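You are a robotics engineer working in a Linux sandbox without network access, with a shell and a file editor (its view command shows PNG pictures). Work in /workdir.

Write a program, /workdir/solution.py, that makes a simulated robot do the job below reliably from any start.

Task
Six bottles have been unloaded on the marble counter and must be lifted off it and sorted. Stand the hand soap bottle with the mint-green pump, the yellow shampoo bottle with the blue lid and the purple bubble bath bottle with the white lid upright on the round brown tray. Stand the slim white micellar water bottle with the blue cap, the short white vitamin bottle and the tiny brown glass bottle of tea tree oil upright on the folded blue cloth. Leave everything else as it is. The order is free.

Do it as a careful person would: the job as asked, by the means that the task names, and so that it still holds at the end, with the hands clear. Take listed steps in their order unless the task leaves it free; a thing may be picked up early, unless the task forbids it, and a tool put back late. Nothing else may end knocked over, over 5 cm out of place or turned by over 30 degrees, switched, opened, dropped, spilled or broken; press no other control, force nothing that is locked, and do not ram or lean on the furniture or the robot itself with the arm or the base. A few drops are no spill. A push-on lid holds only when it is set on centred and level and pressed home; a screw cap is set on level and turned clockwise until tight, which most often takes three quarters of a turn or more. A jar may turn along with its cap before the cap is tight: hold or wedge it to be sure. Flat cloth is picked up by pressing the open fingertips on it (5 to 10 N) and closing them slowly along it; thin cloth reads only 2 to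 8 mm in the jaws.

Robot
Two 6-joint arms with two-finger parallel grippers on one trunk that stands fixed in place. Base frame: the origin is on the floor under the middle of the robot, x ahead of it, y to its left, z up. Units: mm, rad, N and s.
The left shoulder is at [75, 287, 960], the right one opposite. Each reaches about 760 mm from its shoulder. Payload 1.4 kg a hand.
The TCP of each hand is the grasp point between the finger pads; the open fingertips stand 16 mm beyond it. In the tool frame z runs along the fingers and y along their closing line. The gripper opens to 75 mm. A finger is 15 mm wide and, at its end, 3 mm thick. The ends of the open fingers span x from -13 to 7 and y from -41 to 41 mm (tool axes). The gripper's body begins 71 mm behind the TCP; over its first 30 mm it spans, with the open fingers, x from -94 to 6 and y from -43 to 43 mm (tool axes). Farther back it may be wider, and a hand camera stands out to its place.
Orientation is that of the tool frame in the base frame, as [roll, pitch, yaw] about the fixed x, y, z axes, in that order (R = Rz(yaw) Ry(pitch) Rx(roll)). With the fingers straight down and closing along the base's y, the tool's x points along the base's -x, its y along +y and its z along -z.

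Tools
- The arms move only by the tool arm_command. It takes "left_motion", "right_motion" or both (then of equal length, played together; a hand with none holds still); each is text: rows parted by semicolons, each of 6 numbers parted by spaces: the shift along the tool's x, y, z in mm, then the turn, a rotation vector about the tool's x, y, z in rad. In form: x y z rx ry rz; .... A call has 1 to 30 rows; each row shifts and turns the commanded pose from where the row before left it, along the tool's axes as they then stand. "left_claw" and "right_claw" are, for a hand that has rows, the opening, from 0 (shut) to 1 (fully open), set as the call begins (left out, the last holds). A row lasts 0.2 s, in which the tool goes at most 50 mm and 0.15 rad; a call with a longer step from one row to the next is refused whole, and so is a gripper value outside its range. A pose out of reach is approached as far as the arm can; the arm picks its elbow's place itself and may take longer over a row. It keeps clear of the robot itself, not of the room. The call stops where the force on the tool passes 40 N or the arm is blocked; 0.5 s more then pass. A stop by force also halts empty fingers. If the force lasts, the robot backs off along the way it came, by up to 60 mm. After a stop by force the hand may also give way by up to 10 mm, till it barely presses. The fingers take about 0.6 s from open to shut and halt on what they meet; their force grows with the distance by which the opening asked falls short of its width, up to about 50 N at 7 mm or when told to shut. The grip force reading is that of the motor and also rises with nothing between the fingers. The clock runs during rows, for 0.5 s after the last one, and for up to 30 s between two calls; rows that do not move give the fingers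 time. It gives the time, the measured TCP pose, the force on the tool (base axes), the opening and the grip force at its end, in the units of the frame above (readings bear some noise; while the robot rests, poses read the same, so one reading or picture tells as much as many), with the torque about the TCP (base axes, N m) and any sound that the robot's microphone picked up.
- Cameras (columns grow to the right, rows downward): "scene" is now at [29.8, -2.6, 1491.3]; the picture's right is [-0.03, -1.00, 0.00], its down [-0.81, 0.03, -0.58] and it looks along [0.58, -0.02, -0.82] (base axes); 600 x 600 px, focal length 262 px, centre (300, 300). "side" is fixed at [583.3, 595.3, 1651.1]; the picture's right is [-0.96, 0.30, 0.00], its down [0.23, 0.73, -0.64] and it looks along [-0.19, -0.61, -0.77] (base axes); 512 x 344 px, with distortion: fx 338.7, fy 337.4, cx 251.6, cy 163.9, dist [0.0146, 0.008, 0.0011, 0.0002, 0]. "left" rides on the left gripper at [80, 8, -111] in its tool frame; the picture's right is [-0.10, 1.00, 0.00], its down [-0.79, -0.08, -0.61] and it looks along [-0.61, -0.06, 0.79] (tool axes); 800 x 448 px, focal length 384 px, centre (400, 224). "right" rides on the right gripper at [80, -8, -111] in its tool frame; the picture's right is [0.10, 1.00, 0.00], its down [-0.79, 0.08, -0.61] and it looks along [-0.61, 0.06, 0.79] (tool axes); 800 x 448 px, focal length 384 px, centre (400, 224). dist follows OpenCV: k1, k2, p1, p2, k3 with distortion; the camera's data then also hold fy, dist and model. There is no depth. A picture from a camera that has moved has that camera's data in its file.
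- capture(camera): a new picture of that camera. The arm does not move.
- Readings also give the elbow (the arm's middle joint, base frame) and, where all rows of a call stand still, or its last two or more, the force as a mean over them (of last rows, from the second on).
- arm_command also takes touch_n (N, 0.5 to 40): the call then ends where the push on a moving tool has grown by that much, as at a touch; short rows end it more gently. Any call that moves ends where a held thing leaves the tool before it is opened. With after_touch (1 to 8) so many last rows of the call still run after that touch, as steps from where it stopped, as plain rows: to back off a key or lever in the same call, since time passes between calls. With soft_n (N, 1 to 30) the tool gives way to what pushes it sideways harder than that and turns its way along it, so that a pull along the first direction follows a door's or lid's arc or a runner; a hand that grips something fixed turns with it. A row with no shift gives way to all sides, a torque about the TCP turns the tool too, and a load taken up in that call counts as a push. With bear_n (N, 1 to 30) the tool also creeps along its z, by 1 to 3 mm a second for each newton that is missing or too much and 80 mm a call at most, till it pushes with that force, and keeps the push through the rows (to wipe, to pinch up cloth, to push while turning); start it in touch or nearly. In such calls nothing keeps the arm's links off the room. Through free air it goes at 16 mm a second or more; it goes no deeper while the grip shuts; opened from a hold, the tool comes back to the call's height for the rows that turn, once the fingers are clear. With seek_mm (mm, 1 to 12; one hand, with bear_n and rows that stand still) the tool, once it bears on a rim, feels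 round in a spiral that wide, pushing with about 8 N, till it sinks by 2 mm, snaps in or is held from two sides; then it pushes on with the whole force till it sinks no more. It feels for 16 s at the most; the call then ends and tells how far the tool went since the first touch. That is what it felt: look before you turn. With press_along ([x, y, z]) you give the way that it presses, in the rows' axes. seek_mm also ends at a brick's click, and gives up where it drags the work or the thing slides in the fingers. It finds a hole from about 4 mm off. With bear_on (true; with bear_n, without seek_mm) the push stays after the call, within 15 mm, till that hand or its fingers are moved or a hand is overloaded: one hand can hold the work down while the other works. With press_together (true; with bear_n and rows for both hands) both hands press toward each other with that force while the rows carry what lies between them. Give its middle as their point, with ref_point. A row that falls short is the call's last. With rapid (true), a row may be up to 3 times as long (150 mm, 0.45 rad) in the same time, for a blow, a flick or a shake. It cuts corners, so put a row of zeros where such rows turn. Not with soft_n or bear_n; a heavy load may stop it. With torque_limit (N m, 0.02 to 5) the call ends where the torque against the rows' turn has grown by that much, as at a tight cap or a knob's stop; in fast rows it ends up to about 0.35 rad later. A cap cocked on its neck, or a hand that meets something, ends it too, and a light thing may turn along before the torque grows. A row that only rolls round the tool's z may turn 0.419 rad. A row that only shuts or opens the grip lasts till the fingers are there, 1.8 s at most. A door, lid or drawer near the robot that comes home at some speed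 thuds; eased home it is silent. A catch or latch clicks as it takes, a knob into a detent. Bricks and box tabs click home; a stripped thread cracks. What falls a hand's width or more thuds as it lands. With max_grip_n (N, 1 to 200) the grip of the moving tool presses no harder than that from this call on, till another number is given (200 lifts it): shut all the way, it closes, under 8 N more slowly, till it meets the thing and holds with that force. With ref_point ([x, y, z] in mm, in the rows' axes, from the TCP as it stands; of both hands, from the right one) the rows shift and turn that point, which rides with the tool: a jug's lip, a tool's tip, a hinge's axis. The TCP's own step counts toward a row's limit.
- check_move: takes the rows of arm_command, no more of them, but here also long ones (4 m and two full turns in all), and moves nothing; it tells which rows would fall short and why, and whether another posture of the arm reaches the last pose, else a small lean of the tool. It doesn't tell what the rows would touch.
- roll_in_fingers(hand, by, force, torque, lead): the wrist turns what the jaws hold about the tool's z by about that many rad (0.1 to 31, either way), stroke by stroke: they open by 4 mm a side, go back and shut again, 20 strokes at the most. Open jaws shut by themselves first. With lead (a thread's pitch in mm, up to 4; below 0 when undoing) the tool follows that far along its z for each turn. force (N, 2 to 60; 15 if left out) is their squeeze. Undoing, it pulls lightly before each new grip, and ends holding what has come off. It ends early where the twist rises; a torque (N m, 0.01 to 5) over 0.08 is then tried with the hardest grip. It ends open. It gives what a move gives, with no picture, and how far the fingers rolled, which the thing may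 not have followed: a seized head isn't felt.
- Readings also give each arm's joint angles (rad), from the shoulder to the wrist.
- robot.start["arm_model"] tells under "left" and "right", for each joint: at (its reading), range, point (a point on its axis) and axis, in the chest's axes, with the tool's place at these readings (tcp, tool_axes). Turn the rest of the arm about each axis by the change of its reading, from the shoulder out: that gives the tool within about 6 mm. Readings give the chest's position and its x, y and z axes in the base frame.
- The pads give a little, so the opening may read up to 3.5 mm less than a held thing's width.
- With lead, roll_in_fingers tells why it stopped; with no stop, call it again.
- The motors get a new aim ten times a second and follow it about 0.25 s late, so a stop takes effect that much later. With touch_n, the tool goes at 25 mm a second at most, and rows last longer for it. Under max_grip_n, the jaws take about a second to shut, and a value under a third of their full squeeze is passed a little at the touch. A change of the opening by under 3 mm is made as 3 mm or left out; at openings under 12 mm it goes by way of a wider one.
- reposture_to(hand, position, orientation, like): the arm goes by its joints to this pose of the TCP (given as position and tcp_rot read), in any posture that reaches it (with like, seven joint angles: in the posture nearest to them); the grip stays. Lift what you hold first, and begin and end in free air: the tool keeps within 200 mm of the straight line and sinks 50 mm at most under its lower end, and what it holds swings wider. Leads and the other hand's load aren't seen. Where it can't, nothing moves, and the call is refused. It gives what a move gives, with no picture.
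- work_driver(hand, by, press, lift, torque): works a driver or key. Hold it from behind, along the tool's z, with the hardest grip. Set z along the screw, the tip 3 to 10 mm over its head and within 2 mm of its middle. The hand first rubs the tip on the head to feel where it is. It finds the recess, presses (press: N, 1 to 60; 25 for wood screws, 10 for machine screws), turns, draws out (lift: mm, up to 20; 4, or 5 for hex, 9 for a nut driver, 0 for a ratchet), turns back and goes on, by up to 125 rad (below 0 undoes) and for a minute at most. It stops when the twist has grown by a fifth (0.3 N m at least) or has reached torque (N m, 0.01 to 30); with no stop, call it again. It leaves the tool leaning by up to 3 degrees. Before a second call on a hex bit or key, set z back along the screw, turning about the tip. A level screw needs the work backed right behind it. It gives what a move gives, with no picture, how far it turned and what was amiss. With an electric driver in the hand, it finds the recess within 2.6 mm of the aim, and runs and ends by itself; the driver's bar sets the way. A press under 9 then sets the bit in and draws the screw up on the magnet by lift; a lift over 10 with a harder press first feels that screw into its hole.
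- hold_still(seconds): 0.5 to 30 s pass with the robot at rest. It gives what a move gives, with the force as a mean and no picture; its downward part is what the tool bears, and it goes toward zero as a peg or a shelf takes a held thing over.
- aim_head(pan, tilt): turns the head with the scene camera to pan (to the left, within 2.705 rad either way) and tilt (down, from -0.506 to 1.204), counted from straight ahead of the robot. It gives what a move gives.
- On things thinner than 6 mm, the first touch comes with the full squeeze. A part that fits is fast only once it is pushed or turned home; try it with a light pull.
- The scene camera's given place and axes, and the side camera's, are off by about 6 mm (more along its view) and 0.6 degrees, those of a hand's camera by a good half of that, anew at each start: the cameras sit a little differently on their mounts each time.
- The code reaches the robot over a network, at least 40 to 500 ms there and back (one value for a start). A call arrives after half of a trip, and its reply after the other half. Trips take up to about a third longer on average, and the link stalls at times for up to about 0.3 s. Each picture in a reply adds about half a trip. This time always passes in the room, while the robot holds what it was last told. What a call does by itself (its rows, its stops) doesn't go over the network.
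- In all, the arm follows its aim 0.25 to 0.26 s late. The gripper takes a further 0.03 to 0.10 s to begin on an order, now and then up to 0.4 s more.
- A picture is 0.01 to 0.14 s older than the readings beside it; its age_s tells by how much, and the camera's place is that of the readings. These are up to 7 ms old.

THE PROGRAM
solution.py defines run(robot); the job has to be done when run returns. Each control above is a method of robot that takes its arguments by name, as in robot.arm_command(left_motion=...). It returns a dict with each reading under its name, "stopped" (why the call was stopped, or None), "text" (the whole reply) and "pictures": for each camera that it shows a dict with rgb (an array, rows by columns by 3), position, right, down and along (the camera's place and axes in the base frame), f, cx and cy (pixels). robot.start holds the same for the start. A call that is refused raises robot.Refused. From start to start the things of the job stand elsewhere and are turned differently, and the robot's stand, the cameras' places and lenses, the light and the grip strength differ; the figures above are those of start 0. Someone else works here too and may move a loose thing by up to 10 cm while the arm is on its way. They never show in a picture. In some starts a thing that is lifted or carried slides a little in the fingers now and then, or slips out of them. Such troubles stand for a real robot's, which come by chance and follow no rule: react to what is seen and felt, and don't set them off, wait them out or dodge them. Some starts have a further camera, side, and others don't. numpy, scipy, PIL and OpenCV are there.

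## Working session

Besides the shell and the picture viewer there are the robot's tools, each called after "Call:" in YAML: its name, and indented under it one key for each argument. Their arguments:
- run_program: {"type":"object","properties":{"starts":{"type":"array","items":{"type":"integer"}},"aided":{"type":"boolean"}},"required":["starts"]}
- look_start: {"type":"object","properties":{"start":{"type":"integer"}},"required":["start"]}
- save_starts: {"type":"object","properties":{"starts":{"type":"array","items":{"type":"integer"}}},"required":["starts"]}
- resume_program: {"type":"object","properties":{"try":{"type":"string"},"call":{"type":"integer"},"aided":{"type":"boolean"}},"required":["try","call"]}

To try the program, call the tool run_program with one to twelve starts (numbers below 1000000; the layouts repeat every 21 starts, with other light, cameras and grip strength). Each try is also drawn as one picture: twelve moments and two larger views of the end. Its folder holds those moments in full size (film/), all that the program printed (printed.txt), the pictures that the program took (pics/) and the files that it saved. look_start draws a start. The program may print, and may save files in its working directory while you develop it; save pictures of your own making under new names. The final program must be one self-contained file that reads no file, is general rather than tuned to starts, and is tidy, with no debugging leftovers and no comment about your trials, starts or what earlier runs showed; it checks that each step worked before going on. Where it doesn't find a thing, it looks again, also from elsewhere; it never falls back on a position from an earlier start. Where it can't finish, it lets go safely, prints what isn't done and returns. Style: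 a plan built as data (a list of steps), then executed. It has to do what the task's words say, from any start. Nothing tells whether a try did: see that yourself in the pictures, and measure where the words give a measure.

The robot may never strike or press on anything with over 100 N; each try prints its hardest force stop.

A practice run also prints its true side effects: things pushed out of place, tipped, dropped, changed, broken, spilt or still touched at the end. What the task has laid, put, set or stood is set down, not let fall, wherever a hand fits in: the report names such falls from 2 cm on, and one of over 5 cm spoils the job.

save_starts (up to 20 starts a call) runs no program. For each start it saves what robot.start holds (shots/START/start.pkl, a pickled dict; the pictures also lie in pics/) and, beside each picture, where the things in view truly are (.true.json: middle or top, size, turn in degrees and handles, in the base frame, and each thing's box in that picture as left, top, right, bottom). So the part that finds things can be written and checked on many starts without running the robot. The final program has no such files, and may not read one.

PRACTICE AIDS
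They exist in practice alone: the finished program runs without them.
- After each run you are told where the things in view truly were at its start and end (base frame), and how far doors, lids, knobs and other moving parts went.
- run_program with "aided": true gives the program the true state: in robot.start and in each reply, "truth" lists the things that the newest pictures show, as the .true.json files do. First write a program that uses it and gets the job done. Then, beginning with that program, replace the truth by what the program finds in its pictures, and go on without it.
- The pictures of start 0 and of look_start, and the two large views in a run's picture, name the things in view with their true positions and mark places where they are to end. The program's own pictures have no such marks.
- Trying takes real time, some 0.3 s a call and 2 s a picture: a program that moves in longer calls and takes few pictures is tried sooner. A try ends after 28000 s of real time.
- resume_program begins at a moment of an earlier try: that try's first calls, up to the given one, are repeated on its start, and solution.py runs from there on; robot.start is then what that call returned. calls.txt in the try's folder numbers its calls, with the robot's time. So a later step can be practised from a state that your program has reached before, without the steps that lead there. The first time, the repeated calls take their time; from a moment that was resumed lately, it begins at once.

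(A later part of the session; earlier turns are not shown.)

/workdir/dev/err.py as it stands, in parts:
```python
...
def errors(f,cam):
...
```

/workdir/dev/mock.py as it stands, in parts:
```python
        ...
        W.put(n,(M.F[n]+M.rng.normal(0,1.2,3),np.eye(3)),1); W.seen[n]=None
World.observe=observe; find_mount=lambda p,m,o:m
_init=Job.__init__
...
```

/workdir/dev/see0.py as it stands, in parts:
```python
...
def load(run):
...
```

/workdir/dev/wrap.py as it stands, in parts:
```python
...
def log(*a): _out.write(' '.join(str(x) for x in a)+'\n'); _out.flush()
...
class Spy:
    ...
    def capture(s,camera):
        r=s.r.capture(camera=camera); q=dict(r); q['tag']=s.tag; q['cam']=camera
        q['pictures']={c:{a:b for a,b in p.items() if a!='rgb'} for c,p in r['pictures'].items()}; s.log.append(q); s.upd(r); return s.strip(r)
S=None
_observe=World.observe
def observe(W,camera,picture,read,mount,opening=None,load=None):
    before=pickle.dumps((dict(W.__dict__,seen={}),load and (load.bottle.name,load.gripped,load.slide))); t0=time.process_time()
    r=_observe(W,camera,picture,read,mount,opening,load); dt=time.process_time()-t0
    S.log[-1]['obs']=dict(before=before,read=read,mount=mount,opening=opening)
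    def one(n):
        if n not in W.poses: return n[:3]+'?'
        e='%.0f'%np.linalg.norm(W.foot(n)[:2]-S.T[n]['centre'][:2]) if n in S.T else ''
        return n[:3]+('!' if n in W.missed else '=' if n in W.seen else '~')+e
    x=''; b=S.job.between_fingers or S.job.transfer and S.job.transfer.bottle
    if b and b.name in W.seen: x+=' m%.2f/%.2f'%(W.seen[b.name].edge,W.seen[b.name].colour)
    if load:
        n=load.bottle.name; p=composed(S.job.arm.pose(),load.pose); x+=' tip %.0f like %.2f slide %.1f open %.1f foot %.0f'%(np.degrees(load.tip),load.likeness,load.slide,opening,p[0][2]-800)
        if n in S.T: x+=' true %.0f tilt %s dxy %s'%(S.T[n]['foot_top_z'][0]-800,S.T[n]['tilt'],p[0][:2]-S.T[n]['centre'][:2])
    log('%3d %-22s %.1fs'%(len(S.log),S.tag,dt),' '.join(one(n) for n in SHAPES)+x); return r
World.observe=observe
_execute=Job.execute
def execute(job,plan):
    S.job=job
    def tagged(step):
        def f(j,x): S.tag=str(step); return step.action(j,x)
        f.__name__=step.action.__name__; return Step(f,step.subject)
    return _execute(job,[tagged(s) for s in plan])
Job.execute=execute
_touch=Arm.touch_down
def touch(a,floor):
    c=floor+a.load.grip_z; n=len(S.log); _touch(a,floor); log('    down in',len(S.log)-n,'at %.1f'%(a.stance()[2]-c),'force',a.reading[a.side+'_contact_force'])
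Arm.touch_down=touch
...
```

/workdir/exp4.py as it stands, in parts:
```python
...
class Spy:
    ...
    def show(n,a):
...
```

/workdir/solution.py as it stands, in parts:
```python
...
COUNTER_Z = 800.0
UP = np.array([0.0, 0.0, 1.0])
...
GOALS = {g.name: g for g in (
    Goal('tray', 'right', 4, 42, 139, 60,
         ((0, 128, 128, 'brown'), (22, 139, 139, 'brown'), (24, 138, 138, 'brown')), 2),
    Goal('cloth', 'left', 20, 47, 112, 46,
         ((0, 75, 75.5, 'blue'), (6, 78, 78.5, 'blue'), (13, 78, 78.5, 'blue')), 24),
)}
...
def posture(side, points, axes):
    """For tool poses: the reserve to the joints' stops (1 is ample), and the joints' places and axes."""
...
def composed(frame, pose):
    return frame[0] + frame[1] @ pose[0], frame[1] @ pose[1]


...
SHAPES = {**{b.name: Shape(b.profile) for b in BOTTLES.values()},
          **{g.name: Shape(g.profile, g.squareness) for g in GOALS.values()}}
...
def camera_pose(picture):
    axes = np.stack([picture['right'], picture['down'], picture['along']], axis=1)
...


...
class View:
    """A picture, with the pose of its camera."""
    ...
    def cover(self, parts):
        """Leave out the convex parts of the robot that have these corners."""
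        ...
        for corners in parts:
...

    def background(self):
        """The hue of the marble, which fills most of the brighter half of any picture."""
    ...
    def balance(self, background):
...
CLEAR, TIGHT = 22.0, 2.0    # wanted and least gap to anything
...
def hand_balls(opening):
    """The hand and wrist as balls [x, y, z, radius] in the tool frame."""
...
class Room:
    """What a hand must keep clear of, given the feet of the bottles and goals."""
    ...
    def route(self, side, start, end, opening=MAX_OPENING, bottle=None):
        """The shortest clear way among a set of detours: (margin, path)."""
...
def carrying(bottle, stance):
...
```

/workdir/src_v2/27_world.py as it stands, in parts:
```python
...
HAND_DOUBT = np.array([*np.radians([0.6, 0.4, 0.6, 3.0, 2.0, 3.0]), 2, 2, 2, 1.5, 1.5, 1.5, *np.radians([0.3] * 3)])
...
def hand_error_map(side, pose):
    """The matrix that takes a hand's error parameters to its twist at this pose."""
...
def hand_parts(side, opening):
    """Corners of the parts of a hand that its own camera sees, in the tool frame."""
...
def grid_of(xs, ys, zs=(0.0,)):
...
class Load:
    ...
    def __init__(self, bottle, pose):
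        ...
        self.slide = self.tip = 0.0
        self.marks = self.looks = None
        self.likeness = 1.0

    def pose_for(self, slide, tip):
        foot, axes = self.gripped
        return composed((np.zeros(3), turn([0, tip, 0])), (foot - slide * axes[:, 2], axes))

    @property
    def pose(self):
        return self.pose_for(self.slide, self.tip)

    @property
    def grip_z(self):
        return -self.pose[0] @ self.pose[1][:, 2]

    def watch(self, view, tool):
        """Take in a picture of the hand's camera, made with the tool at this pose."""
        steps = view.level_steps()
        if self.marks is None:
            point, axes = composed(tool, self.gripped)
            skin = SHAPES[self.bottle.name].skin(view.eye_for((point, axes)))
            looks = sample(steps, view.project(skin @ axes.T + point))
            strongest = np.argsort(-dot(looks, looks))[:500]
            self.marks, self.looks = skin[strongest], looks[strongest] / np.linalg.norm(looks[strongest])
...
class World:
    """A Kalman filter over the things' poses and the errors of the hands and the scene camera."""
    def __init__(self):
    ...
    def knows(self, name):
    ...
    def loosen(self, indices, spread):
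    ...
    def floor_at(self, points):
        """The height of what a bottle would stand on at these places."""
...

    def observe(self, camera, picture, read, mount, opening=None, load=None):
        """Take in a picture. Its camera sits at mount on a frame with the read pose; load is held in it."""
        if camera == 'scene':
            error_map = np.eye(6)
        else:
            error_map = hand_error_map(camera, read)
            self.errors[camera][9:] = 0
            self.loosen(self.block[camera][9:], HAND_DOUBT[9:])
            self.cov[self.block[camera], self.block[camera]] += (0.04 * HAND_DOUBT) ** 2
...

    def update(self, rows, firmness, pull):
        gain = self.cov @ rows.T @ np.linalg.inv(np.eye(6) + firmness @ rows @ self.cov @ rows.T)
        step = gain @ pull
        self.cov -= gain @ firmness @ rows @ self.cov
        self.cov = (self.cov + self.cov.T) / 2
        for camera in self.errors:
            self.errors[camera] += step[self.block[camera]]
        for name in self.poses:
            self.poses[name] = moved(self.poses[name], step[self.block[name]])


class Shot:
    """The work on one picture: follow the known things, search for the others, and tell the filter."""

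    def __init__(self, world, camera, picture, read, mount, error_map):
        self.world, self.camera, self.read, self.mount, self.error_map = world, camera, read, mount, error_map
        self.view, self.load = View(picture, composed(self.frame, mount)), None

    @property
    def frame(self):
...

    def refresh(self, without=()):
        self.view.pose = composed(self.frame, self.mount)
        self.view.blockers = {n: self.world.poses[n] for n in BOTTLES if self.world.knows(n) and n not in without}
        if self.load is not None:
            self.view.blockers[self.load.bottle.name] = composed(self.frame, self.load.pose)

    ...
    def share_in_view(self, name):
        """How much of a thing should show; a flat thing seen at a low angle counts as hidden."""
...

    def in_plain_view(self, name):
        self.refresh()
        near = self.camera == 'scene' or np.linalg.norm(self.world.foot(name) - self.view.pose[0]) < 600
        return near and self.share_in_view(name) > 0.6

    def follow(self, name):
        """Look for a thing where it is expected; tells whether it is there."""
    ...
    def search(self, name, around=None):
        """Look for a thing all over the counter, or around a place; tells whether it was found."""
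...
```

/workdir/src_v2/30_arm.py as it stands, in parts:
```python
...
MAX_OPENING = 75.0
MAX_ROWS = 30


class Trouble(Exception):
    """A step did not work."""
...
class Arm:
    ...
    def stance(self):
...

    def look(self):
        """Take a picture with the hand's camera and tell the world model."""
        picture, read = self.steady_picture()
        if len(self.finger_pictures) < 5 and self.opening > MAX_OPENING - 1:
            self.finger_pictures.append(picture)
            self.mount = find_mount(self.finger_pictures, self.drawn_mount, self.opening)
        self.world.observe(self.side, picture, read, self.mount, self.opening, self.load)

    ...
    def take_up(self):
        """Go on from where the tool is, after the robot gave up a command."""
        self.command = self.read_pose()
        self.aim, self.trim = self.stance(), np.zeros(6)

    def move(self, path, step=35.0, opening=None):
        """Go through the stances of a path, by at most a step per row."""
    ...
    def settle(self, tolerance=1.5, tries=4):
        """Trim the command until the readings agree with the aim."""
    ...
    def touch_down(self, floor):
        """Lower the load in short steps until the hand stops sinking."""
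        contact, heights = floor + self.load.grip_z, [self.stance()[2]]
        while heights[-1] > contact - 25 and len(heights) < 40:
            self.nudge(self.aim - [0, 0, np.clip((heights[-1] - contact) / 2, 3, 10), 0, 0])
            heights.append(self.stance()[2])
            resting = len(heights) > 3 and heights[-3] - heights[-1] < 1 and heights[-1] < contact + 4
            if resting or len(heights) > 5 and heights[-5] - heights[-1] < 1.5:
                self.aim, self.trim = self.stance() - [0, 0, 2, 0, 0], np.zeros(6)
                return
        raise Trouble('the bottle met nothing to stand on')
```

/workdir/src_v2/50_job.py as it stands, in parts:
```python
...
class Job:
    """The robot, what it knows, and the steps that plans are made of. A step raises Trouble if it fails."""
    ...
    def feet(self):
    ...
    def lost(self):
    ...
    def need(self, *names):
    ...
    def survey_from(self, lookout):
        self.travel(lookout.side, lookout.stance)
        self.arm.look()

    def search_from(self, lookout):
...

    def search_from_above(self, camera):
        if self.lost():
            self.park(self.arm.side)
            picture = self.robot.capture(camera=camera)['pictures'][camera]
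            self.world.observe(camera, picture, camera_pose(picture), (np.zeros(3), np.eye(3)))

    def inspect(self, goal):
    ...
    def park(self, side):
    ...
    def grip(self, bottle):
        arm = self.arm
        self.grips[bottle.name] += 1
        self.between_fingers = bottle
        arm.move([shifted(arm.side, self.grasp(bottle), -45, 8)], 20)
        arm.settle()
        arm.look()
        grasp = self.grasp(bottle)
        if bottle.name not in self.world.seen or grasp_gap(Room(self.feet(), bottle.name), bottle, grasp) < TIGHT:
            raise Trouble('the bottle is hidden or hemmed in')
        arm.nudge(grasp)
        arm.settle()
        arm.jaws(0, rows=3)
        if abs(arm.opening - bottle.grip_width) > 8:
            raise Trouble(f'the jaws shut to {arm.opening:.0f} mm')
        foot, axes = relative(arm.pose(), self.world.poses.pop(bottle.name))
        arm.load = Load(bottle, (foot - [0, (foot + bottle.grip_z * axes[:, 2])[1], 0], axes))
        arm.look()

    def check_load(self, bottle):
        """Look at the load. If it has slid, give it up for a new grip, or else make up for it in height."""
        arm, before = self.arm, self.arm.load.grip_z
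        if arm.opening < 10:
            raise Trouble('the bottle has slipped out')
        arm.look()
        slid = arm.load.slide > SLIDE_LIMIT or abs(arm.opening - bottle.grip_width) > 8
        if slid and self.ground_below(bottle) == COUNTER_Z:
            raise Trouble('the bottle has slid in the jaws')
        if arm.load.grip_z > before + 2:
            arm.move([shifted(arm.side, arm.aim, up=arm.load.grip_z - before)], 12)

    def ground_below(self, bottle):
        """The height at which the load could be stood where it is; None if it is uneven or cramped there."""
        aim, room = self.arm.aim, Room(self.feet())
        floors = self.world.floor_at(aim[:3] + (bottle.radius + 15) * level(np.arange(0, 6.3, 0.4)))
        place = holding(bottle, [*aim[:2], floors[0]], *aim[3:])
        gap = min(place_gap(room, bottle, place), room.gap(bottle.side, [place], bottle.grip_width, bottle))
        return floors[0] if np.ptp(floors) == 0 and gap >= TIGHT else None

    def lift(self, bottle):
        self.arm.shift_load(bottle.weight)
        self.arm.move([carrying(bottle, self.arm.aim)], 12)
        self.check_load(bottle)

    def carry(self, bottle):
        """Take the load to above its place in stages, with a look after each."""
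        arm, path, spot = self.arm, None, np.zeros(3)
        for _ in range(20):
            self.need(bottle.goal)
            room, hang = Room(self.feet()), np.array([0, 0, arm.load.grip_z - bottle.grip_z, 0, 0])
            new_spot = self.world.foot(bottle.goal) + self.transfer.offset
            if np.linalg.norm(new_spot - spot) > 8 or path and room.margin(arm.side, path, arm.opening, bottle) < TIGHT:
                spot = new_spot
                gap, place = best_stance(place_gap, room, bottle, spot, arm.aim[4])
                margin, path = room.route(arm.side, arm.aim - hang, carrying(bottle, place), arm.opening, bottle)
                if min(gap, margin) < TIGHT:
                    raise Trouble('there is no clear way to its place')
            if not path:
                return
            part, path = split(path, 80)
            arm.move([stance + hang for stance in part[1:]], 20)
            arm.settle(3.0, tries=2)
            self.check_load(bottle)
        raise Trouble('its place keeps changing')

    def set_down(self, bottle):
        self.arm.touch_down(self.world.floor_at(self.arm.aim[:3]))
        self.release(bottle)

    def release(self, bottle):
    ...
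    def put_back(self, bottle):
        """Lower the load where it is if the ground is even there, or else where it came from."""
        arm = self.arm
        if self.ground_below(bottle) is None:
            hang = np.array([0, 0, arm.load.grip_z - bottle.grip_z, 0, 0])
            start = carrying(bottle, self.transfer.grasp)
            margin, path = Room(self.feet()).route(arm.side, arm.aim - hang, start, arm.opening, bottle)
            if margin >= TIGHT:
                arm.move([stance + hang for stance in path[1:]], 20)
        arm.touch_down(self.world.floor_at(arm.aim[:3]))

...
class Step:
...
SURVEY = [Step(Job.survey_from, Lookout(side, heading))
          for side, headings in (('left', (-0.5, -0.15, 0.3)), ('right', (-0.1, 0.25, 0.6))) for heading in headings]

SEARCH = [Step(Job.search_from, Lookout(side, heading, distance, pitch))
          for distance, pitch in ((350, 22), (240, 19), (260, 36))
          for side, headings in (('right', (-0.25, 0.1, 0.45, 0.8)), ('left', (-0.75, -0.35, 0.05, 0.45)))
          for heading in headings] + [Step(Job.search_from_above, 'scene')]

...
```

View /workdir/v/a.png

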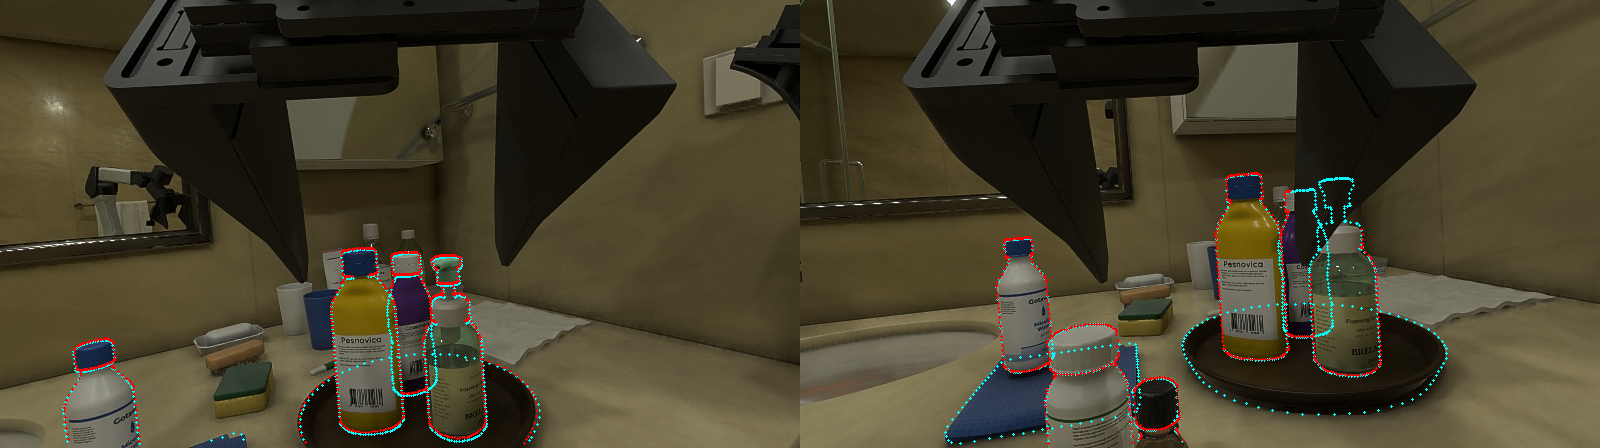

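```bash
cd /workdir && export OMP_NUM_THREADS=1 OPENBLAS_NUM_THREADS=1 && python3 - <<'E'
def sub(f,a,b):
    s=open(f).read(); assert s.count(a)==1,(f,a,s.count(a)); open(f,'w').write(s.replace(a,b))
W='src/27_world.py'
s=open(W).read()
a=s.index("    def observe(self, camera, picture"); b=s.index("    def update(self, rows")
s=s[:a]+'''    def observe(self, side, picture, read, mount, opening, load=None, wanted=None):
        """Take in a picture of a hand's camera, which sits at mount on a tool with the read pose.

        A thing is missed if it is not found though it should be in plain
        view; for the wanted thing it is enough that a part should show.
        """
        self.errors[side][9:] = 0
        self.loosen(self.block[side][9:], HAND_DOUBT[9:])
        self.cov[self.block[side], self.block[side]] += (0.04 * HAND_DOUBT) ** 2
        shot = Shot(self, side, picture, read, mount, hand_error_map(side, read), load)
        shot.begin([corners @ shot.frame[1].T + shot.frame[0] for corners in hand_parts(side, opening)])
        if load is not None:
            load.watch(shot.view, shot.frame)
        names = [name for name in SHAPES if load is None or name != load.bottle.name]
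        astray = [name for name in names if self.knows(name) and not shot.follow(name)]
        for name in astray:
            if self.knows(name) and shot.should_show(name, 0.3 if name == wanted else 0.6) and not shot.find(name):
                self.missed.add(name)
        for name in names:
            if not self.knows(name):
                shot.search(name)
        return shot

    def observe_scene(self, picture, robot_parts, names):
        """Look for these things in a picture of the head's camera."""
        shot = Shot(self, 'scene', picture, camera_pose(picture), (np.zeros(3), np.eye(3)), np.eye(6))
        shot.begin(robot_parts)
        for name in names:
            shot.find(name)
        return shot

'''+s[b:]
open(W,'w').write(s)
sub(W,'''    def __init__(self, world, camera, picture, read, mount, error_map):
        self.world, self.camera, self.read, self.mount, self.error_map = world, camera, read, mount, error_map
        self.view, self.load = View(picture, composed(self.frame, mount)), None
''','''    def __init__(self, world, camera, picture, read, mount, error_map, load=None):
        self.world, self.camera, self.read, self.mount, self.error_map = world, camera, read, mount, error_map
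        self.view, self.load = View(picture, composed(self.frame, mount)), load
''')
sub(W,'''    def refresh(self, without=()):
''','''    def begin(self, robot_parts):
        """Leave the robot out of the picture, take off the colour cast, and allow for a little drift."""
        world, backgrounds = self.world, self.world.backgrounds[self.camera]
        self.view.cover(robot_parts)
        backgrounds.append(self.view.background())
        self.view.balance(np.array([backgrounds[-1][0], *np.median(backgrounds, axis=0)[1:]]))
        world.seen = {}
        for name in world.poses:
            drift = world.block[name][[0, 1, 5]]
            world.cov[drift, drift] += np.square([0.7, 0.7, 0.05])

    def refresh(self, without=()):
''')
sub(W,'''    def in_plain_view(self, name):
        self.refresh()
        near = self.camera == 'scene' or np.linalg.norm(self.world.foot(name) - self.view.pose[0]) < 600
        return near and self.share_in_view(name) > 0.6
''','''    def should_show(self, name, share):
        """Whether a thing is expected near enough, and with this share of it in view."""
        self.refresh()
        return np.linalg.norm(self.world.foot(name) - self.view.pose[0]) < 600 and self.share_in_view(name) > share

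    def find(self, name):
        """Look for a thing at and round its place, or all over if that isn't known; tells whether it was found."""
        if not self.world.knows(name):
            return self.search(name)
        return self.follow(name) or self.search(name, self.world.foot(name))
''')
sub(W,'''    @property
    def grip_z(self):
        return -self.pose[0] @ self.pose[1][:, 2]
''','''    @property
    def grip_z(self):
        return -self.pose[0] @ self.pose[1][:, 2]

    @property
    def hang(self):
        """What a stance must be raised by, because the bottle hangs lower than planned."""
        return np.array([0, 0, self.grip_z - self.bottle.grip_z, 0, 0])
''')
A='src/30_arm.py'
sub(A,'''    def look(self):
''','''    def parts(self):
        """Corners of boxes round the arm's links, its hand and its load."""
        point, axes = self.pose()
        joints = [np.array([*joint, 40]) for joint in posture(self.side, point, axes)[1][1:5]]
        parts = list(zip(joints, joints[1:]))
        parts += [[np.array([*(point + axes @ ball[:3]), ball[3]])] for ball in hand_balls(self.opening)]
        if self.load:
            bottle, foot = self.load.bottle, composed((point, axes), self.load.pose)[0]
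            parts.append([np.array([*(foot + z * UP), bottle.radius]) for z in (20, bottle.height - 20)])
        return [np.vstack([ball[:3] + ball[3] * CUBE for ball in part]) for part in parts]

    def look(self, wanted=None):
''')
sub(A,"self.opening, self.load)","self.opening, self.load, wanted)")
sub(A,"MAX_ROWS = 30\n","MAX_ROWS = 30\nCUBE = grid_of((-1, 1), (-1, 1), (-1, 1))\n")
sub(A,'''until the hand stops sinking."""''','''until the hand stops sinking; gives how far above this floor that was."""''')
sub(A,'''np.zeros(6)
                return
''','''np.zeros(6)
                return heights[-1] - contact
''')
J='src/50_job.py'
sub(J,'''    def search_from_above(self, camera):
        if self.lost():
            self.park(self.arm.side)
            picture = self.robot.capture(camera=camera)['pictures'][camera]
            self.world.observe(camera, picture, camera_pose(picture), (np.zeros(3), np.eye(3)))
''','''    def look_from_head(self, names):
        picture = self.robot.capture(camera='scene')['pictures']['scene']
        self.world.observe_scene(picture, [part for arm in self.arms.values() for part in arm.parts()], names)

    def survey_from_head(self, _):
        self.look_from_head(GOALS)

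    def search_from_head(self, _):
        if self.lost():
            self.park(self.arm.side)
            self.look_from_head(self.lost())
''')
sub(J,'''        self.arm.look()
        self.need(bottle.name, bottle.goal)''','''        self.arm.look(bottle.name)
        self.need(bottle.name, bottle.goal)''')
sub(J,'''            self.arm.look()
            self.grasp(bottle)''','''            self.arm.look(bottle.name)
            self.grasp(bottle)''')
sub(J,'''        arm.settle()
        arm.look()
        grasp =''','''        arm.settle()
        arm.look(bottle.name)
        grasp =''')
sub(J,"if slid and self.ground_below(bottle) == COUNTER_Z:","if slid and self.over_free_counter(bottle):")
sub(J,'''    def ground_below(self, bottle):
        """The height at which the load could be stood where it is; None if it is uneven or cramped there."""
''','''    def over_free_counter(self, bottle):
        """Whether the load could be stood on the bare counter where it is."""
''')
sub(J,"[*aim[:2], floors[0]]","[*aim[:2], COUNTER_Z]")
sub(J,"return floors[0] if np.ptp(floors) == 0 and gap >= TIGHT else None","return self.world.knows(bottle.goal) and floors.max() == COUNTER_Z and gap >= TIGHT")
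sub(J,"room, hang = Room(self.feet()), np.array([0, 0, arm.load.grip_z - bottle.grip_z, 0, 0])","room, hang = Room(self.feet()), arm.load.hang")
sub(J,'''            self.check_load(bottle)
        raise''','''            self.check_load(bottle)
            if bottle.goal not in self.world.seen:
                self.look_from_head([bottle.goal])
        raise''')
sub(J,'''        self.arm.touch_down(self.world.floor_at(self.arm.aim[:3]))
        self.release(bottle)
''','''        if abs(self.arm.touch_down(self.world.floor_at(self.arm.aim[:3]))) > 11:
            self.world.missed.add(bottle.goal)
            raise Trouble(f'what the bottle met is not at the height of the {bottle.goal}')
        self.release(bottle)
''')
sub(J,'''        """Lower the load where it is if the ground is even there, or else where it came from."""
        arm = self.arm
        if self.ground_below(bottle) is None:
            hang = np.array([0, 0, arm.load.grip_z - bottle.grip_z, 0, 0])
            start = carrying(bottle, self.transfer.grasp)
            margin, path = Room(self.feet()).route(arm.side, arm.aim - hang, start, arm.opening, bottle)
            if margin >= TIGHT:
                arm.move([stance + hang for stance in path[1:]], 20)
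''','''        """Lower the load where it is if the counter is free there, or else where it came from."""
        arm = self.arm
        if not self.over_free_counter(bottle):
            here = max(arm.aim - arm.load.hang, carrying(bottle, arm.aim), key=lambda stance: stance[2])
            origin = carrying(bottle, self.transfer.grasp)
            margin, path = Room(self.feet()).route(arm.side, here, origin, arm.opening, bottle)
            if margin >= TIGHT:
                arm.move([stance + arm.load.hang for stance in path], 20)
''')
sub(J,'''          for side, headings in (('left', (-0.5, -0.15, 0.3)), ('right', (-0.1, 0.25, 0.6))) for heading in headings]
''','''          for side, headings in (('left', (-0.5, -0.15, 0.3)), ('right', (-0.1, 0.25, 0.6)))
          for heading in headings] + [Step(Job.survey_from_head, 'goals')]
''')
sub(J,"[Step(Job.search_from_above, 'scene')]","[Step(Job.search_from_head, 'lost things')]")
D='dev/wrap.py'
sub(D,"def observe(W,camera,picture,read,mount,opening=None,load=None):","def observe(W,camera,picture,read,mount,opening=None,load=None,wanted=None):")
sub(D,"r=_observe(W,camera,picture,read,mount,opening,load);","r=_observe(W,camera,picture,read,mount,opening,load,wanted);")
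sub(D,"World.observe=observe\n",'''World.observe=observe
_scene=World.observe_scene
def scene(W,picture,parts,names):
    before=pickle.dumps((dict(W.__dict__,seen={}),None)); t0=time.process_time(); r=_scene(W,picture,parts,names); dt=time.process_time()-t0
    S.log[-1]['scene']=dict(before=before,parts=parts,names=list(names))
    log('%3d %-22s %.1fs'%(len(S.log),'HEAD '+S.tag,dt),*[n[:3]+('=' if n in W.seen else '~')+('%.0f'%np.linalg.norm(W.foot(n)[:2]-S.T[n]['centre'][:2]) if n in S.T and n in W.poses else '')+(' %.2f/%.2f/%.2f'%(W.seen[n].edge,W.seen[n].colour,W.seen[n].share) if n in W.seen else '') for n in names]); return r
World.observe_scene=scene
''')
sub(D,"n=len(S.log); _touch(a,floor); log('    down in',len(S.log)-n,'at %.1f'%(a.stance()[2]-c),'force',a.reading[a.side+'_contact_force'])","n=len(S.log); r=_touch(a,floor); log('    down in',len(S.log)-n,'at %.1f'%(a.stance()[2]-c),'force',a.reading[a.side+'_contact_force']); return r")
M='dev/mock.py'
sub(M,"def observe(W,camera,picture,read,mount,opening=None,load=None):","def observe(W,camera,picture,read,mount,opening=None,load=None,wanted=None):")
sub(M,"World.observe=observe;","World.observe=observe; World.observe_scene=lambda *a:None;")
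sub('dev/summ.py',"float(re.search(r'like (\\S+)',l)[1])<.5","'like' in l and float(re.search(r'like (\\S+)',l)[1])<.5")
E
(timeout 500 python3 dev/mock.py n 0 10; timeout 300 python3 dev/mock.py sm 1 2 3) 2>&1 | cut -c1-400; cat src/*.py dev/wrap.py > solution.py
```

```text
0 178 76 least 23 6s [61, 61, 58, 45, 44, 45] OK
10 185 78 least 13 5s [58, 59, 62, 47, 44, 46] OK
1 226 98 least 25 9s [58, 61, 57, 45, 47, 50] slip shampoo; carry (shampoo): the right arm was stopped: left the tool; slip soap; lift (soap): the right arm was stopped: left the tool; slide soap 18; slide oil 16; slide oil 5; slide vitamin 9; carry (vitamin): has slid in the jaws; slip vitamin; slide vitamin 6; slide vitamin 4; OK
2 265 109 least 17 18s [62, 60, 56, 46, 47, 49] slide shampoo 16; slide bubble 6; slide soap 5; slip soap; carry (soap): the right arm was stopped: left the tool; slide soap 4; slide soap 12; moved cloth; carry (oil): there is no clear way to its place; moved cloth; slide vitamin 16; lift (vitamin): has slid in the jaws; slip vitamin; set down (vitamin): the left arm was stopped: left the tool; sl
3 197 87 least 24 7s [60, 61, 59, 47, 47, 47] slip soap; carry (soap): the right arm was stopped: left the tool; slide vitamin 7; slide vitamin 17; slip oil; carry (oil): the left arm was stopped: left the tool; slide oil 10; OK
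```

Call:
run_program:
  starts: [33,34,35,36,37,38]
  aided: true

```text
start 33: the program ran to its end; ended at 384 s after 287 calls; force stops 0; side effects: none; picture: runs/012_start33/film.png
truly, at the start (base frame, mm): hand soap bottle middle [570.0, -350.0, 867.0], turned -90.0 degrees; round tray top [630.0, -140.0, 804.0], turned -90.0 degrees; junior shampoo bottle middle [392.0, -200.0, 897.0], turned 8.0 degrees; bubble bath bottle middle [389.0, -28.0, 888.0], turned -28.0 degrees; oil dropper bottle middle [430.0, 50.0, 840.0], turned -90.0 degrees; folded cleaning cloth middle [608.0, 139.0, 810.0], turned 117.0 degrees; pill bottle middle [408.0, 225.0, 848.0], turned -51.0 degrees; micellar water bottle middle [511.0, 422.0, 866.0], turned 131.0 degrees; lid middle [408.0, 225.0, 890.0], turned -51.0 degrees; bubble bath bottle flip lid middle [389.0, -28.0, 980.0], turned to -0.0 degrees (shut 0.0, open 150.0); lid middle [430.0, 50.0, 874.0], turned -90.0 degrees; junior shampoo bottle flip lid middle [392.0, -200.0, 1000.0], turned to -0.0 degrees (shut 0.0, open 150.0); soap pump middle [570.0, -348.0, 976.0], slid to -0.0 (shut 0.0, open 12.0); pump collar middle [570.0, -350.0, 879.0], turned -90.0 degrees; lid middle [511.0, 422.0, 927.0], turned 131.0 degrees; right towel ring middle [298.0, -490.0, 657.0], turned to 0.0 degrees (shut 0.0, open 90.0)
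truly, at the end (base frame, mm): hand soap bottle middle [579.0, -158.0, 871.0], turned -69.0 degrees; round tray top [630.0, -140.0, 804.0], turned -90.0 degrees; junior shampoo bottle middle [643.0, -83.0, 901.0], turned 11.0 degrees; bubble bath bottle middle [683.0, -175.0, 892.0], turned -56.0 degrees; oil dropper bottle middle [622.0, 94.0, 860.0], turned -66.0 degrees; folded cleaning cloth middle [613.0, 137.0, 810.0], turned 117.0 degrees; pill bottle middle [566.0, 148.0, 868.0], turned -46.0 degrees; micellar water bottle middle [642.0, 169.0, 887.0], turned 82.0 degrees; soap pump middle [578.0, -157.0, 980.0], slid to -0.0 (shut 0.0, open 12.0); pump collar middle [579.0, -158.0, 883.0], turned -69.0 degrees; bubble bath bottle flip lid middle [682.0, -175.0, 984.0], turned to -0.0 degrees (shut 0.0, open 150.0); junior shampoo bottle flip lid middle [643.0, -83.0, 1004.0], turned to -0.0 degrees (shut 0.0, open 150.0); right towel ring middle [298.0, -490.0, 657.0], turned to 0.0 degrees (shut 0.0, open 90.0)
truly, parts that move: bubble bath bottle flip lid turns from 0 (shut) to 150 (open) degrees: -0 at the start, -0 to 0.1 on the way, -0 at the end; junior shampoo bottle flip lid turns from 0 (shut) to 150 (open) degrees: -0 at the start, -0 to 0.1 on the way, -0 at the end; soap pump slides from 0 (shut) to 12 (open) mm: -0 at the start, -0 to -0 on the way, -0 at the end; right towel ring turns from 0 (shut) to 90 (open) degrees: 0 at the start, 0 to 0 on the way, 0 at the end; basin downlight switch turns from -5 (shut) to 5 (open) degrees: 5 at the start, 5 to 5 on the way, 5 at the end; top drawer unit drawer slides from 0 (shut) to 333 (open) mm: 0 at the start, 0 to 0 on the way, 0 at the end; left towel ring turns from 0 (shut) to 90 (open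) degrees: 0 at the start, 0 to 0 on the way, 0 at the end
All six bottles stand in their places.

start 34: the program ran to its end; ended at 352 s after 287 calls; force stops 0; side effects: none; picture: runs/012_start34/film.png
truly, at the start (base frame, mm): hand soap bottle middle [570.0, -300.0, 867.0], turned -90.0 degrees; round tray top [630.0, -90.0, 804.0], turned -90.0 degrees; junior shampoo bottle middle [395.0, -294.0, 897.0], turned -72.0 degrees; bubble bath bottle middle [421.0, -145.0, 888.0], turned -6.0 degrees; oil dropper bottle middle [430.0, 100.0, 840.0], turned -90.0 degrees; folded cleaning cloth middle [620.0, 170.0, 810.0], turned -90.0 degrees; pill bottle middle [462.0, 307.0, 848.0], turned -131.0 degrees; micellar water bottle middle [551.0, 310.0, 866.0], turned 102.0 degrees; junior shampoo bottle flip lid middle [395.0, -294.0, 1000.0], turned to -0.0 degrees (shut 0.0, open 150.0); lid middle [430.0, 100.0, 874.0], turned -90.0 degrees; lid middle [462.0, 307.0, 890.0], turned -131.0 degrees; lid middle [551.0, 310.0, 927.0], turned 102.0 degrees; bubble bath bottle flip lid middle [421.0, -145.0, 980.0], turned to -0.0 degrees (shut 0.0, open 150.0); soap pump middle [569.0, -298.0, 976.0], slid to -0.0 (shut 0.0, open 12.0); pump collar middle [570.0, -300.0, 879.0], turned -90.0 degrees; right towel ring middle [298.0, -440.0, 657.0], turned to 0.0 degrees (shut 0.0, open 90.0)
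truly, at the end (base frame, mm): hand soap bottle middle [580.0, -110.0, 871.0], turned -70.0 degrees; round tray top [630.0, -90.0, 804.0], turned -90.0 degrees; junior shampoo bottle middle [679.0, -127.0, 901.0], turned -57.0 degrees; bubble bath bottle middle [640.0, -25.0, 892.0], turned -4.0 degrees; oil dropper bottle middle [655.0, 201.0, 860.0], turned -70.0 degrees; folded cleaning cloth middle [622.0, 169.0, 810.0], turned -90.0 degrees; pill bottle middle [637.0, 125.0, 868.0], turned -149.0 degrees; micellar water bottle middle [585.0, 177.0, 887.0], turned 89.0 degrees; soap pump middle [579.0, -108.0, 980.0], slid to -0.0 (shut 0.0, open 12.0); pump collar middle [580.0, -110.0, 883.0], turned -70.0 degrees; right towel ring middle [298.0, -440.0, 657.0], turned to 0.0 degrees (shut 0.0, open 90.0); junior shampoo bottle flip lid middle [679.0, -127.0, 1004.0], turned to -0.0 degrees (shut 0.0, open 150.0); lid middle [585.0, 177.0, 948.0], turned 89.0 degrees
truly, parts that move: junior shampoo bottle flip lid turns from 0 (shut) to 150 (open) degrees: -0 at the start, -0 to 0.3 on the way, -0 at the end; bubble bath bottle flip lid turns from 0 (shut) to 150 (open) degrees: -0 at the start, -0 to -0 on the way, -0 at the end; soap pump slides from 0 (shut) to 12 (open) mm: -0 at the start, -0 to -0 on the way, -0 at the end; right towel ring turns from 0 (shut) to 90 (open) degrees: 0 at the start, 0 to 0 on the way, 0 at the end; left linen cupboard door turns from 0 (shut) to 108 (open) degrees: 0 at the start, 0 to 0 on the way, 0 at the end; basin downlight switch turns from -5 (shut) to 5 (open) degrees: 5 at the start, 5 to 5 on the way, 5 at the end; top drawer unit drawer slides from 0 (shut) to 333 (open) mm: 0 at the start, 0 to 0 on the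 way, 0 at the end
All six bottles stand in their places.

start 35: the program ran to its end; ended at 497 s after 307 calls; force stops 0; side effects: none; picture: runs/012_start35/film.png
truly, at the start (base frame, mm): hand soap bottle middle [570.0, -400.0, 867.0], turned -90.0 degrees; round tray top [630.0, -190.0, 804.0], turned -90.0 degrees; junior shampoo bottle middle [451.0, -432.0, 897.0], turned 10.0 degrees; bubble bath bottle middle [439.0, -134.0, 888.0], turned 131.0 degrees; oil dropper bottle middle [430.0, 0.0, 840.0], turned -90.0 degrees; folded cleaning cloth middle [666.0, 160.0, 810.0], turned -149.0 degrees; pill bottle middle [384.0, 175.0, 848.0], turned 175.0 degrees; micellar water bottle middle [452.0, 237.0, 866.0], turned 7.0 degrees; lid middle [384.0, 175.0, 890.0], turned 175.0 degrees; junior shampoo bottle flip lid middle [451.0, -432.0, 1000.0], turned to -0.0 degrees (shut 0.0, open 150.0); lid middle [430.0, 0.0, 874.0], turned -90.0 degrees; lid middle [452.0, 237.0, 927.0], turned 7.0 degrees; bubble bath bottle flip lid middle [439.0, -134.0, 980.0], turned to -0.0 degrees (shut 0.0, open 150.0); soap pump middle [569.0, -398.0, 976.0], slid to -0.0 (shut 0.0, open 12.0); pump collar middle [570.0, -400.0, 879.0], turned -90.0 degrees; right towel ring middle [298.0, -540.0, 657.0], turned to 0.0 degrees (shut 0.0, open 90.0)
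truly, at the end (base frame, mm): hand soap bottle middle [587.0, -200.0, 871.0], turned -68.0 degrees; round tray top [630.0, -190.0, 804.0], turned -90.0 degrees; junior shampoo bottle middle [678.0, -235.0, 901.0], turned 34.0 degrees; bubble bath bottle middle [670.0, -128.0, 892.0], turned 123.0 degrees; oil dropper bottle middle [689.0, 111.0, 860.0], turned -68.0 degrees; folded cleaning cloth middle [673.0, 158.0, 810.0], turned -149.0 degrees; pill bottle middle [634.0, 164.0, 868.0], turned -157.0 degrees; micellar water bottle middle [707.0, 191.0, 887.0], turned 43.0 degrees; soap pump middle [586.0, -198.0, 980.0], slid to -0.0 (shut 0.0, open 12.0); pump collar middle [587.0, -200.0, 883.0], turned -68.0 degrees; junior shampoo bottle flip lid middle [678.0, -236.0, 1004.0], turned to -0.0 degrees (shut 0.0, open 150.0); bubble bath bottle flip lid middle [670.0, -127.0, 984.0], turned to -0.0 degrees (shut 0.0, open 150.0); round tray middle [630.0, -190.0, 812.0], turned -90.0 degrees
truly, parts that move: junior shampoo bottle flip lid turns from 0 (shut) to 150 (open) degrees: -0 at the start, -0 to 0.3 on the way, -0 at the end; bubble bath bottle flip lid turns from 0 (shut) to 150 (open) degrees: -0 at the start, -0 to 0.2 on the way, -0 at the end; soap pump slides from 0 (shut) to 12 (open) mm: -0 at the start, -0 to -0 on the way, -0 at the end; right towel ring turns from 0 (shut) to 90 (open) degrees: 0 at the start, 0 to 0 on the way, 0 at the end; basin downlight switch turns from -5 (shut) to 5 (open) degrees: 5 at the start, 5 to 5 on the way, 5 at the end; top drawer unit drawer slides from 0 (shut) to 333 (open) mm: 0 at the start, 0 to 0 on the way, 0 at the end; room lights switch turns from -5 (shut) to 5 (open) degrees: 5 at the start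, 5 to 5 on the way, 5 at the end
size up (vitamin) failed: the vitamin is not where it was
All six bottles stand in their places.

start 36: the program ran to its end; ended at 434 s after 289 calls; force stops 0; side effects: none; picture: runs/012_start36/film.png
truly, at the start (base frame, mm): hand soap bottle middle [570.0, -350.0, 867.0], turned -90.0 degrees; round tray top [630.0, -140.0, 804.0], turned -90.0 degrees; junior shampoo bottle middle [415.0, -383.0, 897.0], turned 173.0 degrees; bubble bath bottle middle [376.0, -191.0, 888.0], turned 112.0 degrees; oil dropper bottle middle [430.0, 50.0, 840.0], turned -90.0 degrees; folded cleaning cloth middle [628.0, 130.0, 810.0], turned 122.0 degrees; pill bottle middle [436.0, 161.0, 848.0], turned 79.0 degrees; micellar water bottle middle [439.0, 372.0, 866.0], turned -171.0 degrees; junior shampoo bottle flip lid middle [415.0, -383.0, 1000.0], turned to -0.0 degrees (shut 0.0, open 150.0); lid middle [436.0, 161.0, 890.0], turned 79.0 degrees; lid middle [430.0, 50.0, 874.0], turned -90.0 degrees; basin downlight switch middle [440.0, -598.0, 1200.0], turned to 5.0 degrees (shut -5.0, open 5.0); bubble bath bottle flip lid middle [376.0, -191.0, 980.0], turned to -0.0 degrees (shut 0.0, open 150.0); soap pump middle [569.0, -348.0, 976.0], slid to -0.0 (shut 0.0, open 12.0); lid middle [439.0, 372.0, 927.0], turned -171.0 degrees; pump collar middle [570.0, -350.0, 879.0], turned -90.0 degrees
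truly, at the end (base frame, mm): hand soap bottle middle [582.0, -156.0, 871.0], turned -69.0 degrees; round tray top [630.0, -140.0, 804.0], turned -90.0 degrees; junior shampoo bottle middle [681.0, -180.0, 901.0], turned -163.0 degrees; bubble bath bottle middle [654.0, -78.0, 892.0], turned 114.0 degrees; oil dropper bottle middle [641.0, 82.0, 860.0], turned -76.0 degrees; folded cleaning cloth middle [631.0, 129.0, 810.0], turned 122.0 degrees; pill bottle middle [667.0, 156.0, 868.0], turned 86.0 degrees; micellar water bottle middle [591.0, 139.0, 887.0], turned 161.0 degrees; basin downlight switch middle [440.0, -598.0, 1200.0], turned to 5.0 degrees (shut -5.0, open 5.0); soap pump middle [581.0, -154.0, 980.0], slid to -0.0 (shut 0.0, open 12.0); pump collar middle [582.0, -156.0, 883.0], turned -69.0 degrees; junior shampoo bottle flip lid middle [681.0, -180.0, 1004.0], turned to -0.0 degrees (shut 0.0, open 150.0); bubble bath bottle flip lid middle [654.0, -77.0, 984.0], turned to -0.0 degrees (shut 0.0, open 150.0); right towel ring middle [298.0, -490.0, 657.0], turned to 0.0 degrees (shut 0.0, open 90.0)
truly, parts that move: junior shampoo bottle flip lid turns from 0 (shut) to 150 (open) degrees: -0 at the start, -0 to 0.2 on the way, -0 at the end; basin downlight switch turns from -5 (shut) to 5 (open) degrees: 5 at the start, 5 to 5 on the way, 5 at the end; bubble bath bottle flip lid turns from 0 (shut) to 150 (open) degrees: -0 at the start, -0 to 0.3 on the way, -0 at the end; soap pump slides from 0 (shut) to 12 (open) mm: -0 at the start, -0 to -0 on the way, -0 at the end; right towel ring turns from 0 (shut) to 90 (open) degrees: 0 at the start, 0 to 0 on the way, 0 at the end; top drawer unit drawer slides from 0 (shut) to 333 (open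) mm: 0 at the start, 0 to 0 on the way, 0 at the end; room lights switch turns from -5 (shut) to 5 (open) degrees: 5 at the start, 5 to 5 on the way, 5 at the end
All six bottles stand in their places.

start 37: the program ran to its end; ended at 352 s after 293 calls; force stops 0; side effects: none; picture: runs/012_start37/film.png
truly, at the start (base frame, mm): hand soap bottle middle [620.0, -350.0, 867.0], turned -90.0 degrees; round tray top [680.0, -140.0, 804.0], turned -90.0 degrees; junior shampoo bottle middle [471.0, -367.0, 897.0], turned 121.0 degrees; bubble bath bottle middle [425.0, -164.0, 888.0], turned -110.0 degrees; oil dropper bottle middle [480.0, 50.0, 840.0], turned -90.0 degrees; folded cleaning cloth middle [684.0, 130.0, 810.0], turned 171.0 degrees; pill bottle middle [432.0, 208.0, 848.0], turned -168.0 degrees; micellar water bottle middle [528.0, 356.0, 866.0], turned -83.0 degrees; lid middle [432.0, 208.0, 890.0], turned -168.0 degrees; junior shampoo bottle flip lid middle [471.0, -367.0, 1000.0], turned to -0.0 degrees (shut 0.0, open 150.0); lid middle [480.0, 50.0, 874.0], turned -90.0 degrees; bubble bath bottle flip lid middle [425.0, -164.0, 980.0], turned to -0.0 degrees (shut 0.0, open 150.0); right towel ring middle [348.0, -490.0, 657.0], turned to 0.0 degrees (shut 0.0, open 90.0); lid middle [528.0, 356.0, 927.0], turned -83.0 degrees; soap pump middle [620.0, -348.0, 976.0], slid to -0.0 (shut 0.0, open 12.0); pump collar middle [620.0, -350.0, 879.0], turned -90.0 degrees
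truly, at the end (base frame, mm): hand soap bottle middle [627.0, -158.0, 871.0], turned -71.0 degrees; round tray top [680.0, -140.0, 804.0], turned -90.0 degrees; junior shampoo bottle middle [722.0, -186.0, 901.0], turned 140.0 degrees; bubble bath bottle middle [698.0, -79.0, 892.0], turned -111.0 degrees; oil dropper bottle middle [702.0, 81.0, 860.0], turned -78.0 degrees; folded cleaning cloth middle [688.0, 129.0, 810.0], turned 171.0 degrees; pill bottle middle [723.0, 158.0, 868.0], turned -166.0 degrees; micellar water bottle middle [649.0, 140.0, 887.0], turned -106.0 degrees; soap pump middle [626.0, -156.0, 980.0], slid to -0.0 (shut 0.0, open 12.0); pump collar middle [627.0, -158.0, 883.0], turned -71.0 degrees; right towel ring middle [348.0, -490.0, 657.0], turned to 0.0 degrees (shut 0.0, open 90.0); junior shampoo bottle flip lid middle [723.0, -186.0, 1004.0], turned to -0.0 degrees (shut 0.0, open 150.0)
truly, parts that move: junior shampoo bottle flip lid turns from 0 (shut) to 150 (open) degrees: -0 at the start, -0 to 0.1 on the way, -0 at the end; bubble bath bottle flip lid turns from 0 (shut) to 150 (open) degrees: -0 at the start, -0 to 0.2 on the way, -0 at the end; right towel ring turns from 0 (shut) to 90 (open) degrees: 0 at the start, 0 to 0 on the way, 0 at the end; soap pump slides from 0 (shut) to 12 (open) mm: -0 at the start, -0 to -0 on the way, -0 at the end; basin downlight switch turns from -5 (shut) to 5 (open) degrees: 5 at the start, 5 to 5 on the way, 5 at the end; room lights switch turns from -5 (shut) to 5 (open) degrees: 5 at the start, 5 to 5 on the way, 5 at the end; top drawer unit drawer slides from 0 (shut) to 333 (open) mm: 0 at the start, 0 to 0 on the way, 0 at the end
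All six bottles stand in their places.

start 38: the program ran to its end; ended at 442 s after 283 calls; force stops 0; side effects: none; picture: runs/012_start38/film.png
truly, at the start (base frame, mm): hand soap bottle middle [570.0, -350.0, 867.0], turned -90.0 degrees; round tray top [630.0, -140.0, 804.0], turned -90.0 degrees; junior shampoo bottle middle [412.0, -253.0, 897.0], turned 97.0 degrees; bubble bath bottle middle [392.0, -18.0, 888.0], turned 145.0 degrees; oil dropper bottle middle [430.0, 50.0, 840.0], turned -90.0 degrees; folded cleaning cloth middle [620.0, 120.0, 810.0], turned -90.0 degrees; pill bottle middle [406.0, 116.0, 848.0], turned 39.0 degrees; micellar water bottle middle [602.0, 286.0, 866.0], turned -103.0 degrees; bubble bath bottle flip lid middle [392.0, -18.0, 980.0], turned to -0.0 degrees (shut 0.0, open 150.0); lid middle [406.0, 116.0, 890.0], turned 39.0 degrees; lid middle [430.0, 50.0, 874.0], turned -90.0 degrees; room lights switch middle [354.0, -598.0, 1200.0], turned to 5.0 degrees (shut -5.0, open 5.0); junior shampoo bottle flip lid middle [412.0, -253.0, 1000.0], turned to -0.0 degrees (shut 0.0, open 150.0); basin downlight switch middle [440.0, -598.0, 1200.0], turned to 5.0 degrees (shut -5.0, open 5.0); soap pump middle [569.0, -348.0, 976.0], slid to -0.0 (shut 0.0, open 12.0); pump collar middle [570.0, -350.0, 879.0], turned -90.0 degrees
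truly, at the end (base frame, mm): hand soap bottle middle [576.0, -161.0, 871.0], turned -62.0 degrees; round tray top [630.0, -140.0, 804.0], turned -90.0 degrees; junior shampoo bottle middle [650.0, -81.0, 901.0], turned 109.0 degrees; bubble bath bottle middle [674.0, -182.0, 892.0], turned 116.0 degrees; oil dropper bottle middle [638.0, 72.0, 860.0], turned -77.0 degrees; folded cleaning cloth middle [622.0, 119.0, 810.0], turned -90.0 degrees; pill bottle middle [665.0, 146.0, 868.0], turned 53.0 degrees; micellar water bottle middle [590.0, 129.0, 887.0], turned -120.0 degrees; room lights switch middle [354.0, -598.0, 1200.0], turned to 5.0 degrees (shut -5.0, open 5.0); soap pump middle [575.0, -159.0, 980.0], slid to -0.0 (shut 0.0, open 12.0); basin downlight switch middle [440.0, -598.0, 1200.0], turned to 5.0 degrees (shut -5.0, open 5.0); pump collar middle [576.0, -161.0, 883.0], turned -62.0 degrees; bubble bath bottle flip lid middle [674.0, -182.0, 984.0], turned to -0.0 degrees (shut 0.0, open 150.0); junior shampoo bottle flip lid middle [650.0, -81.0, 1004.0], turned to -0.0 degrees (shut 0.0, open 150.0); right towel ring middle [298.0, -490.0, 657.0], turned to 0.0 degrees (shut 0.0, open 90.0)
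truly, parts that move: bubble bath bottle flip lid turns from 0 (shut) to 150 (open) degrees: -0 at the start, -0 to 0.1 on the way, -0 at the end; room lights switch turns from -5 (shut) to 5 (open) degrees: 5 at the start, 5 to 5 on the way, 5 at the end; junior shampoo bottle flip lid turns from 0 (shut) to 150 (open) degrees: -0 at the start, -0 to 0.2 on the way, -0 at the end; basin downlight switch turns from -5 (shut) to 5 (open) degrees: 5 at the start, 5 to 5 on the way, 5 at the end; soap pump slides from 0 (shut) to 12 (open) mm: -0 at the start, -0 to -0 on the way, -0 at the end; right towel ring turns from 0 (shut) to 90 (open) degrees: 0 at the start, 0 to 0 on the way, 0 at the end; top drawer unit drawer slides from 0 (shut) to 333 (open) mm: 0 at the start, 0 to 0 on the way, 0 at the end
All six bottles stand in their places.
```

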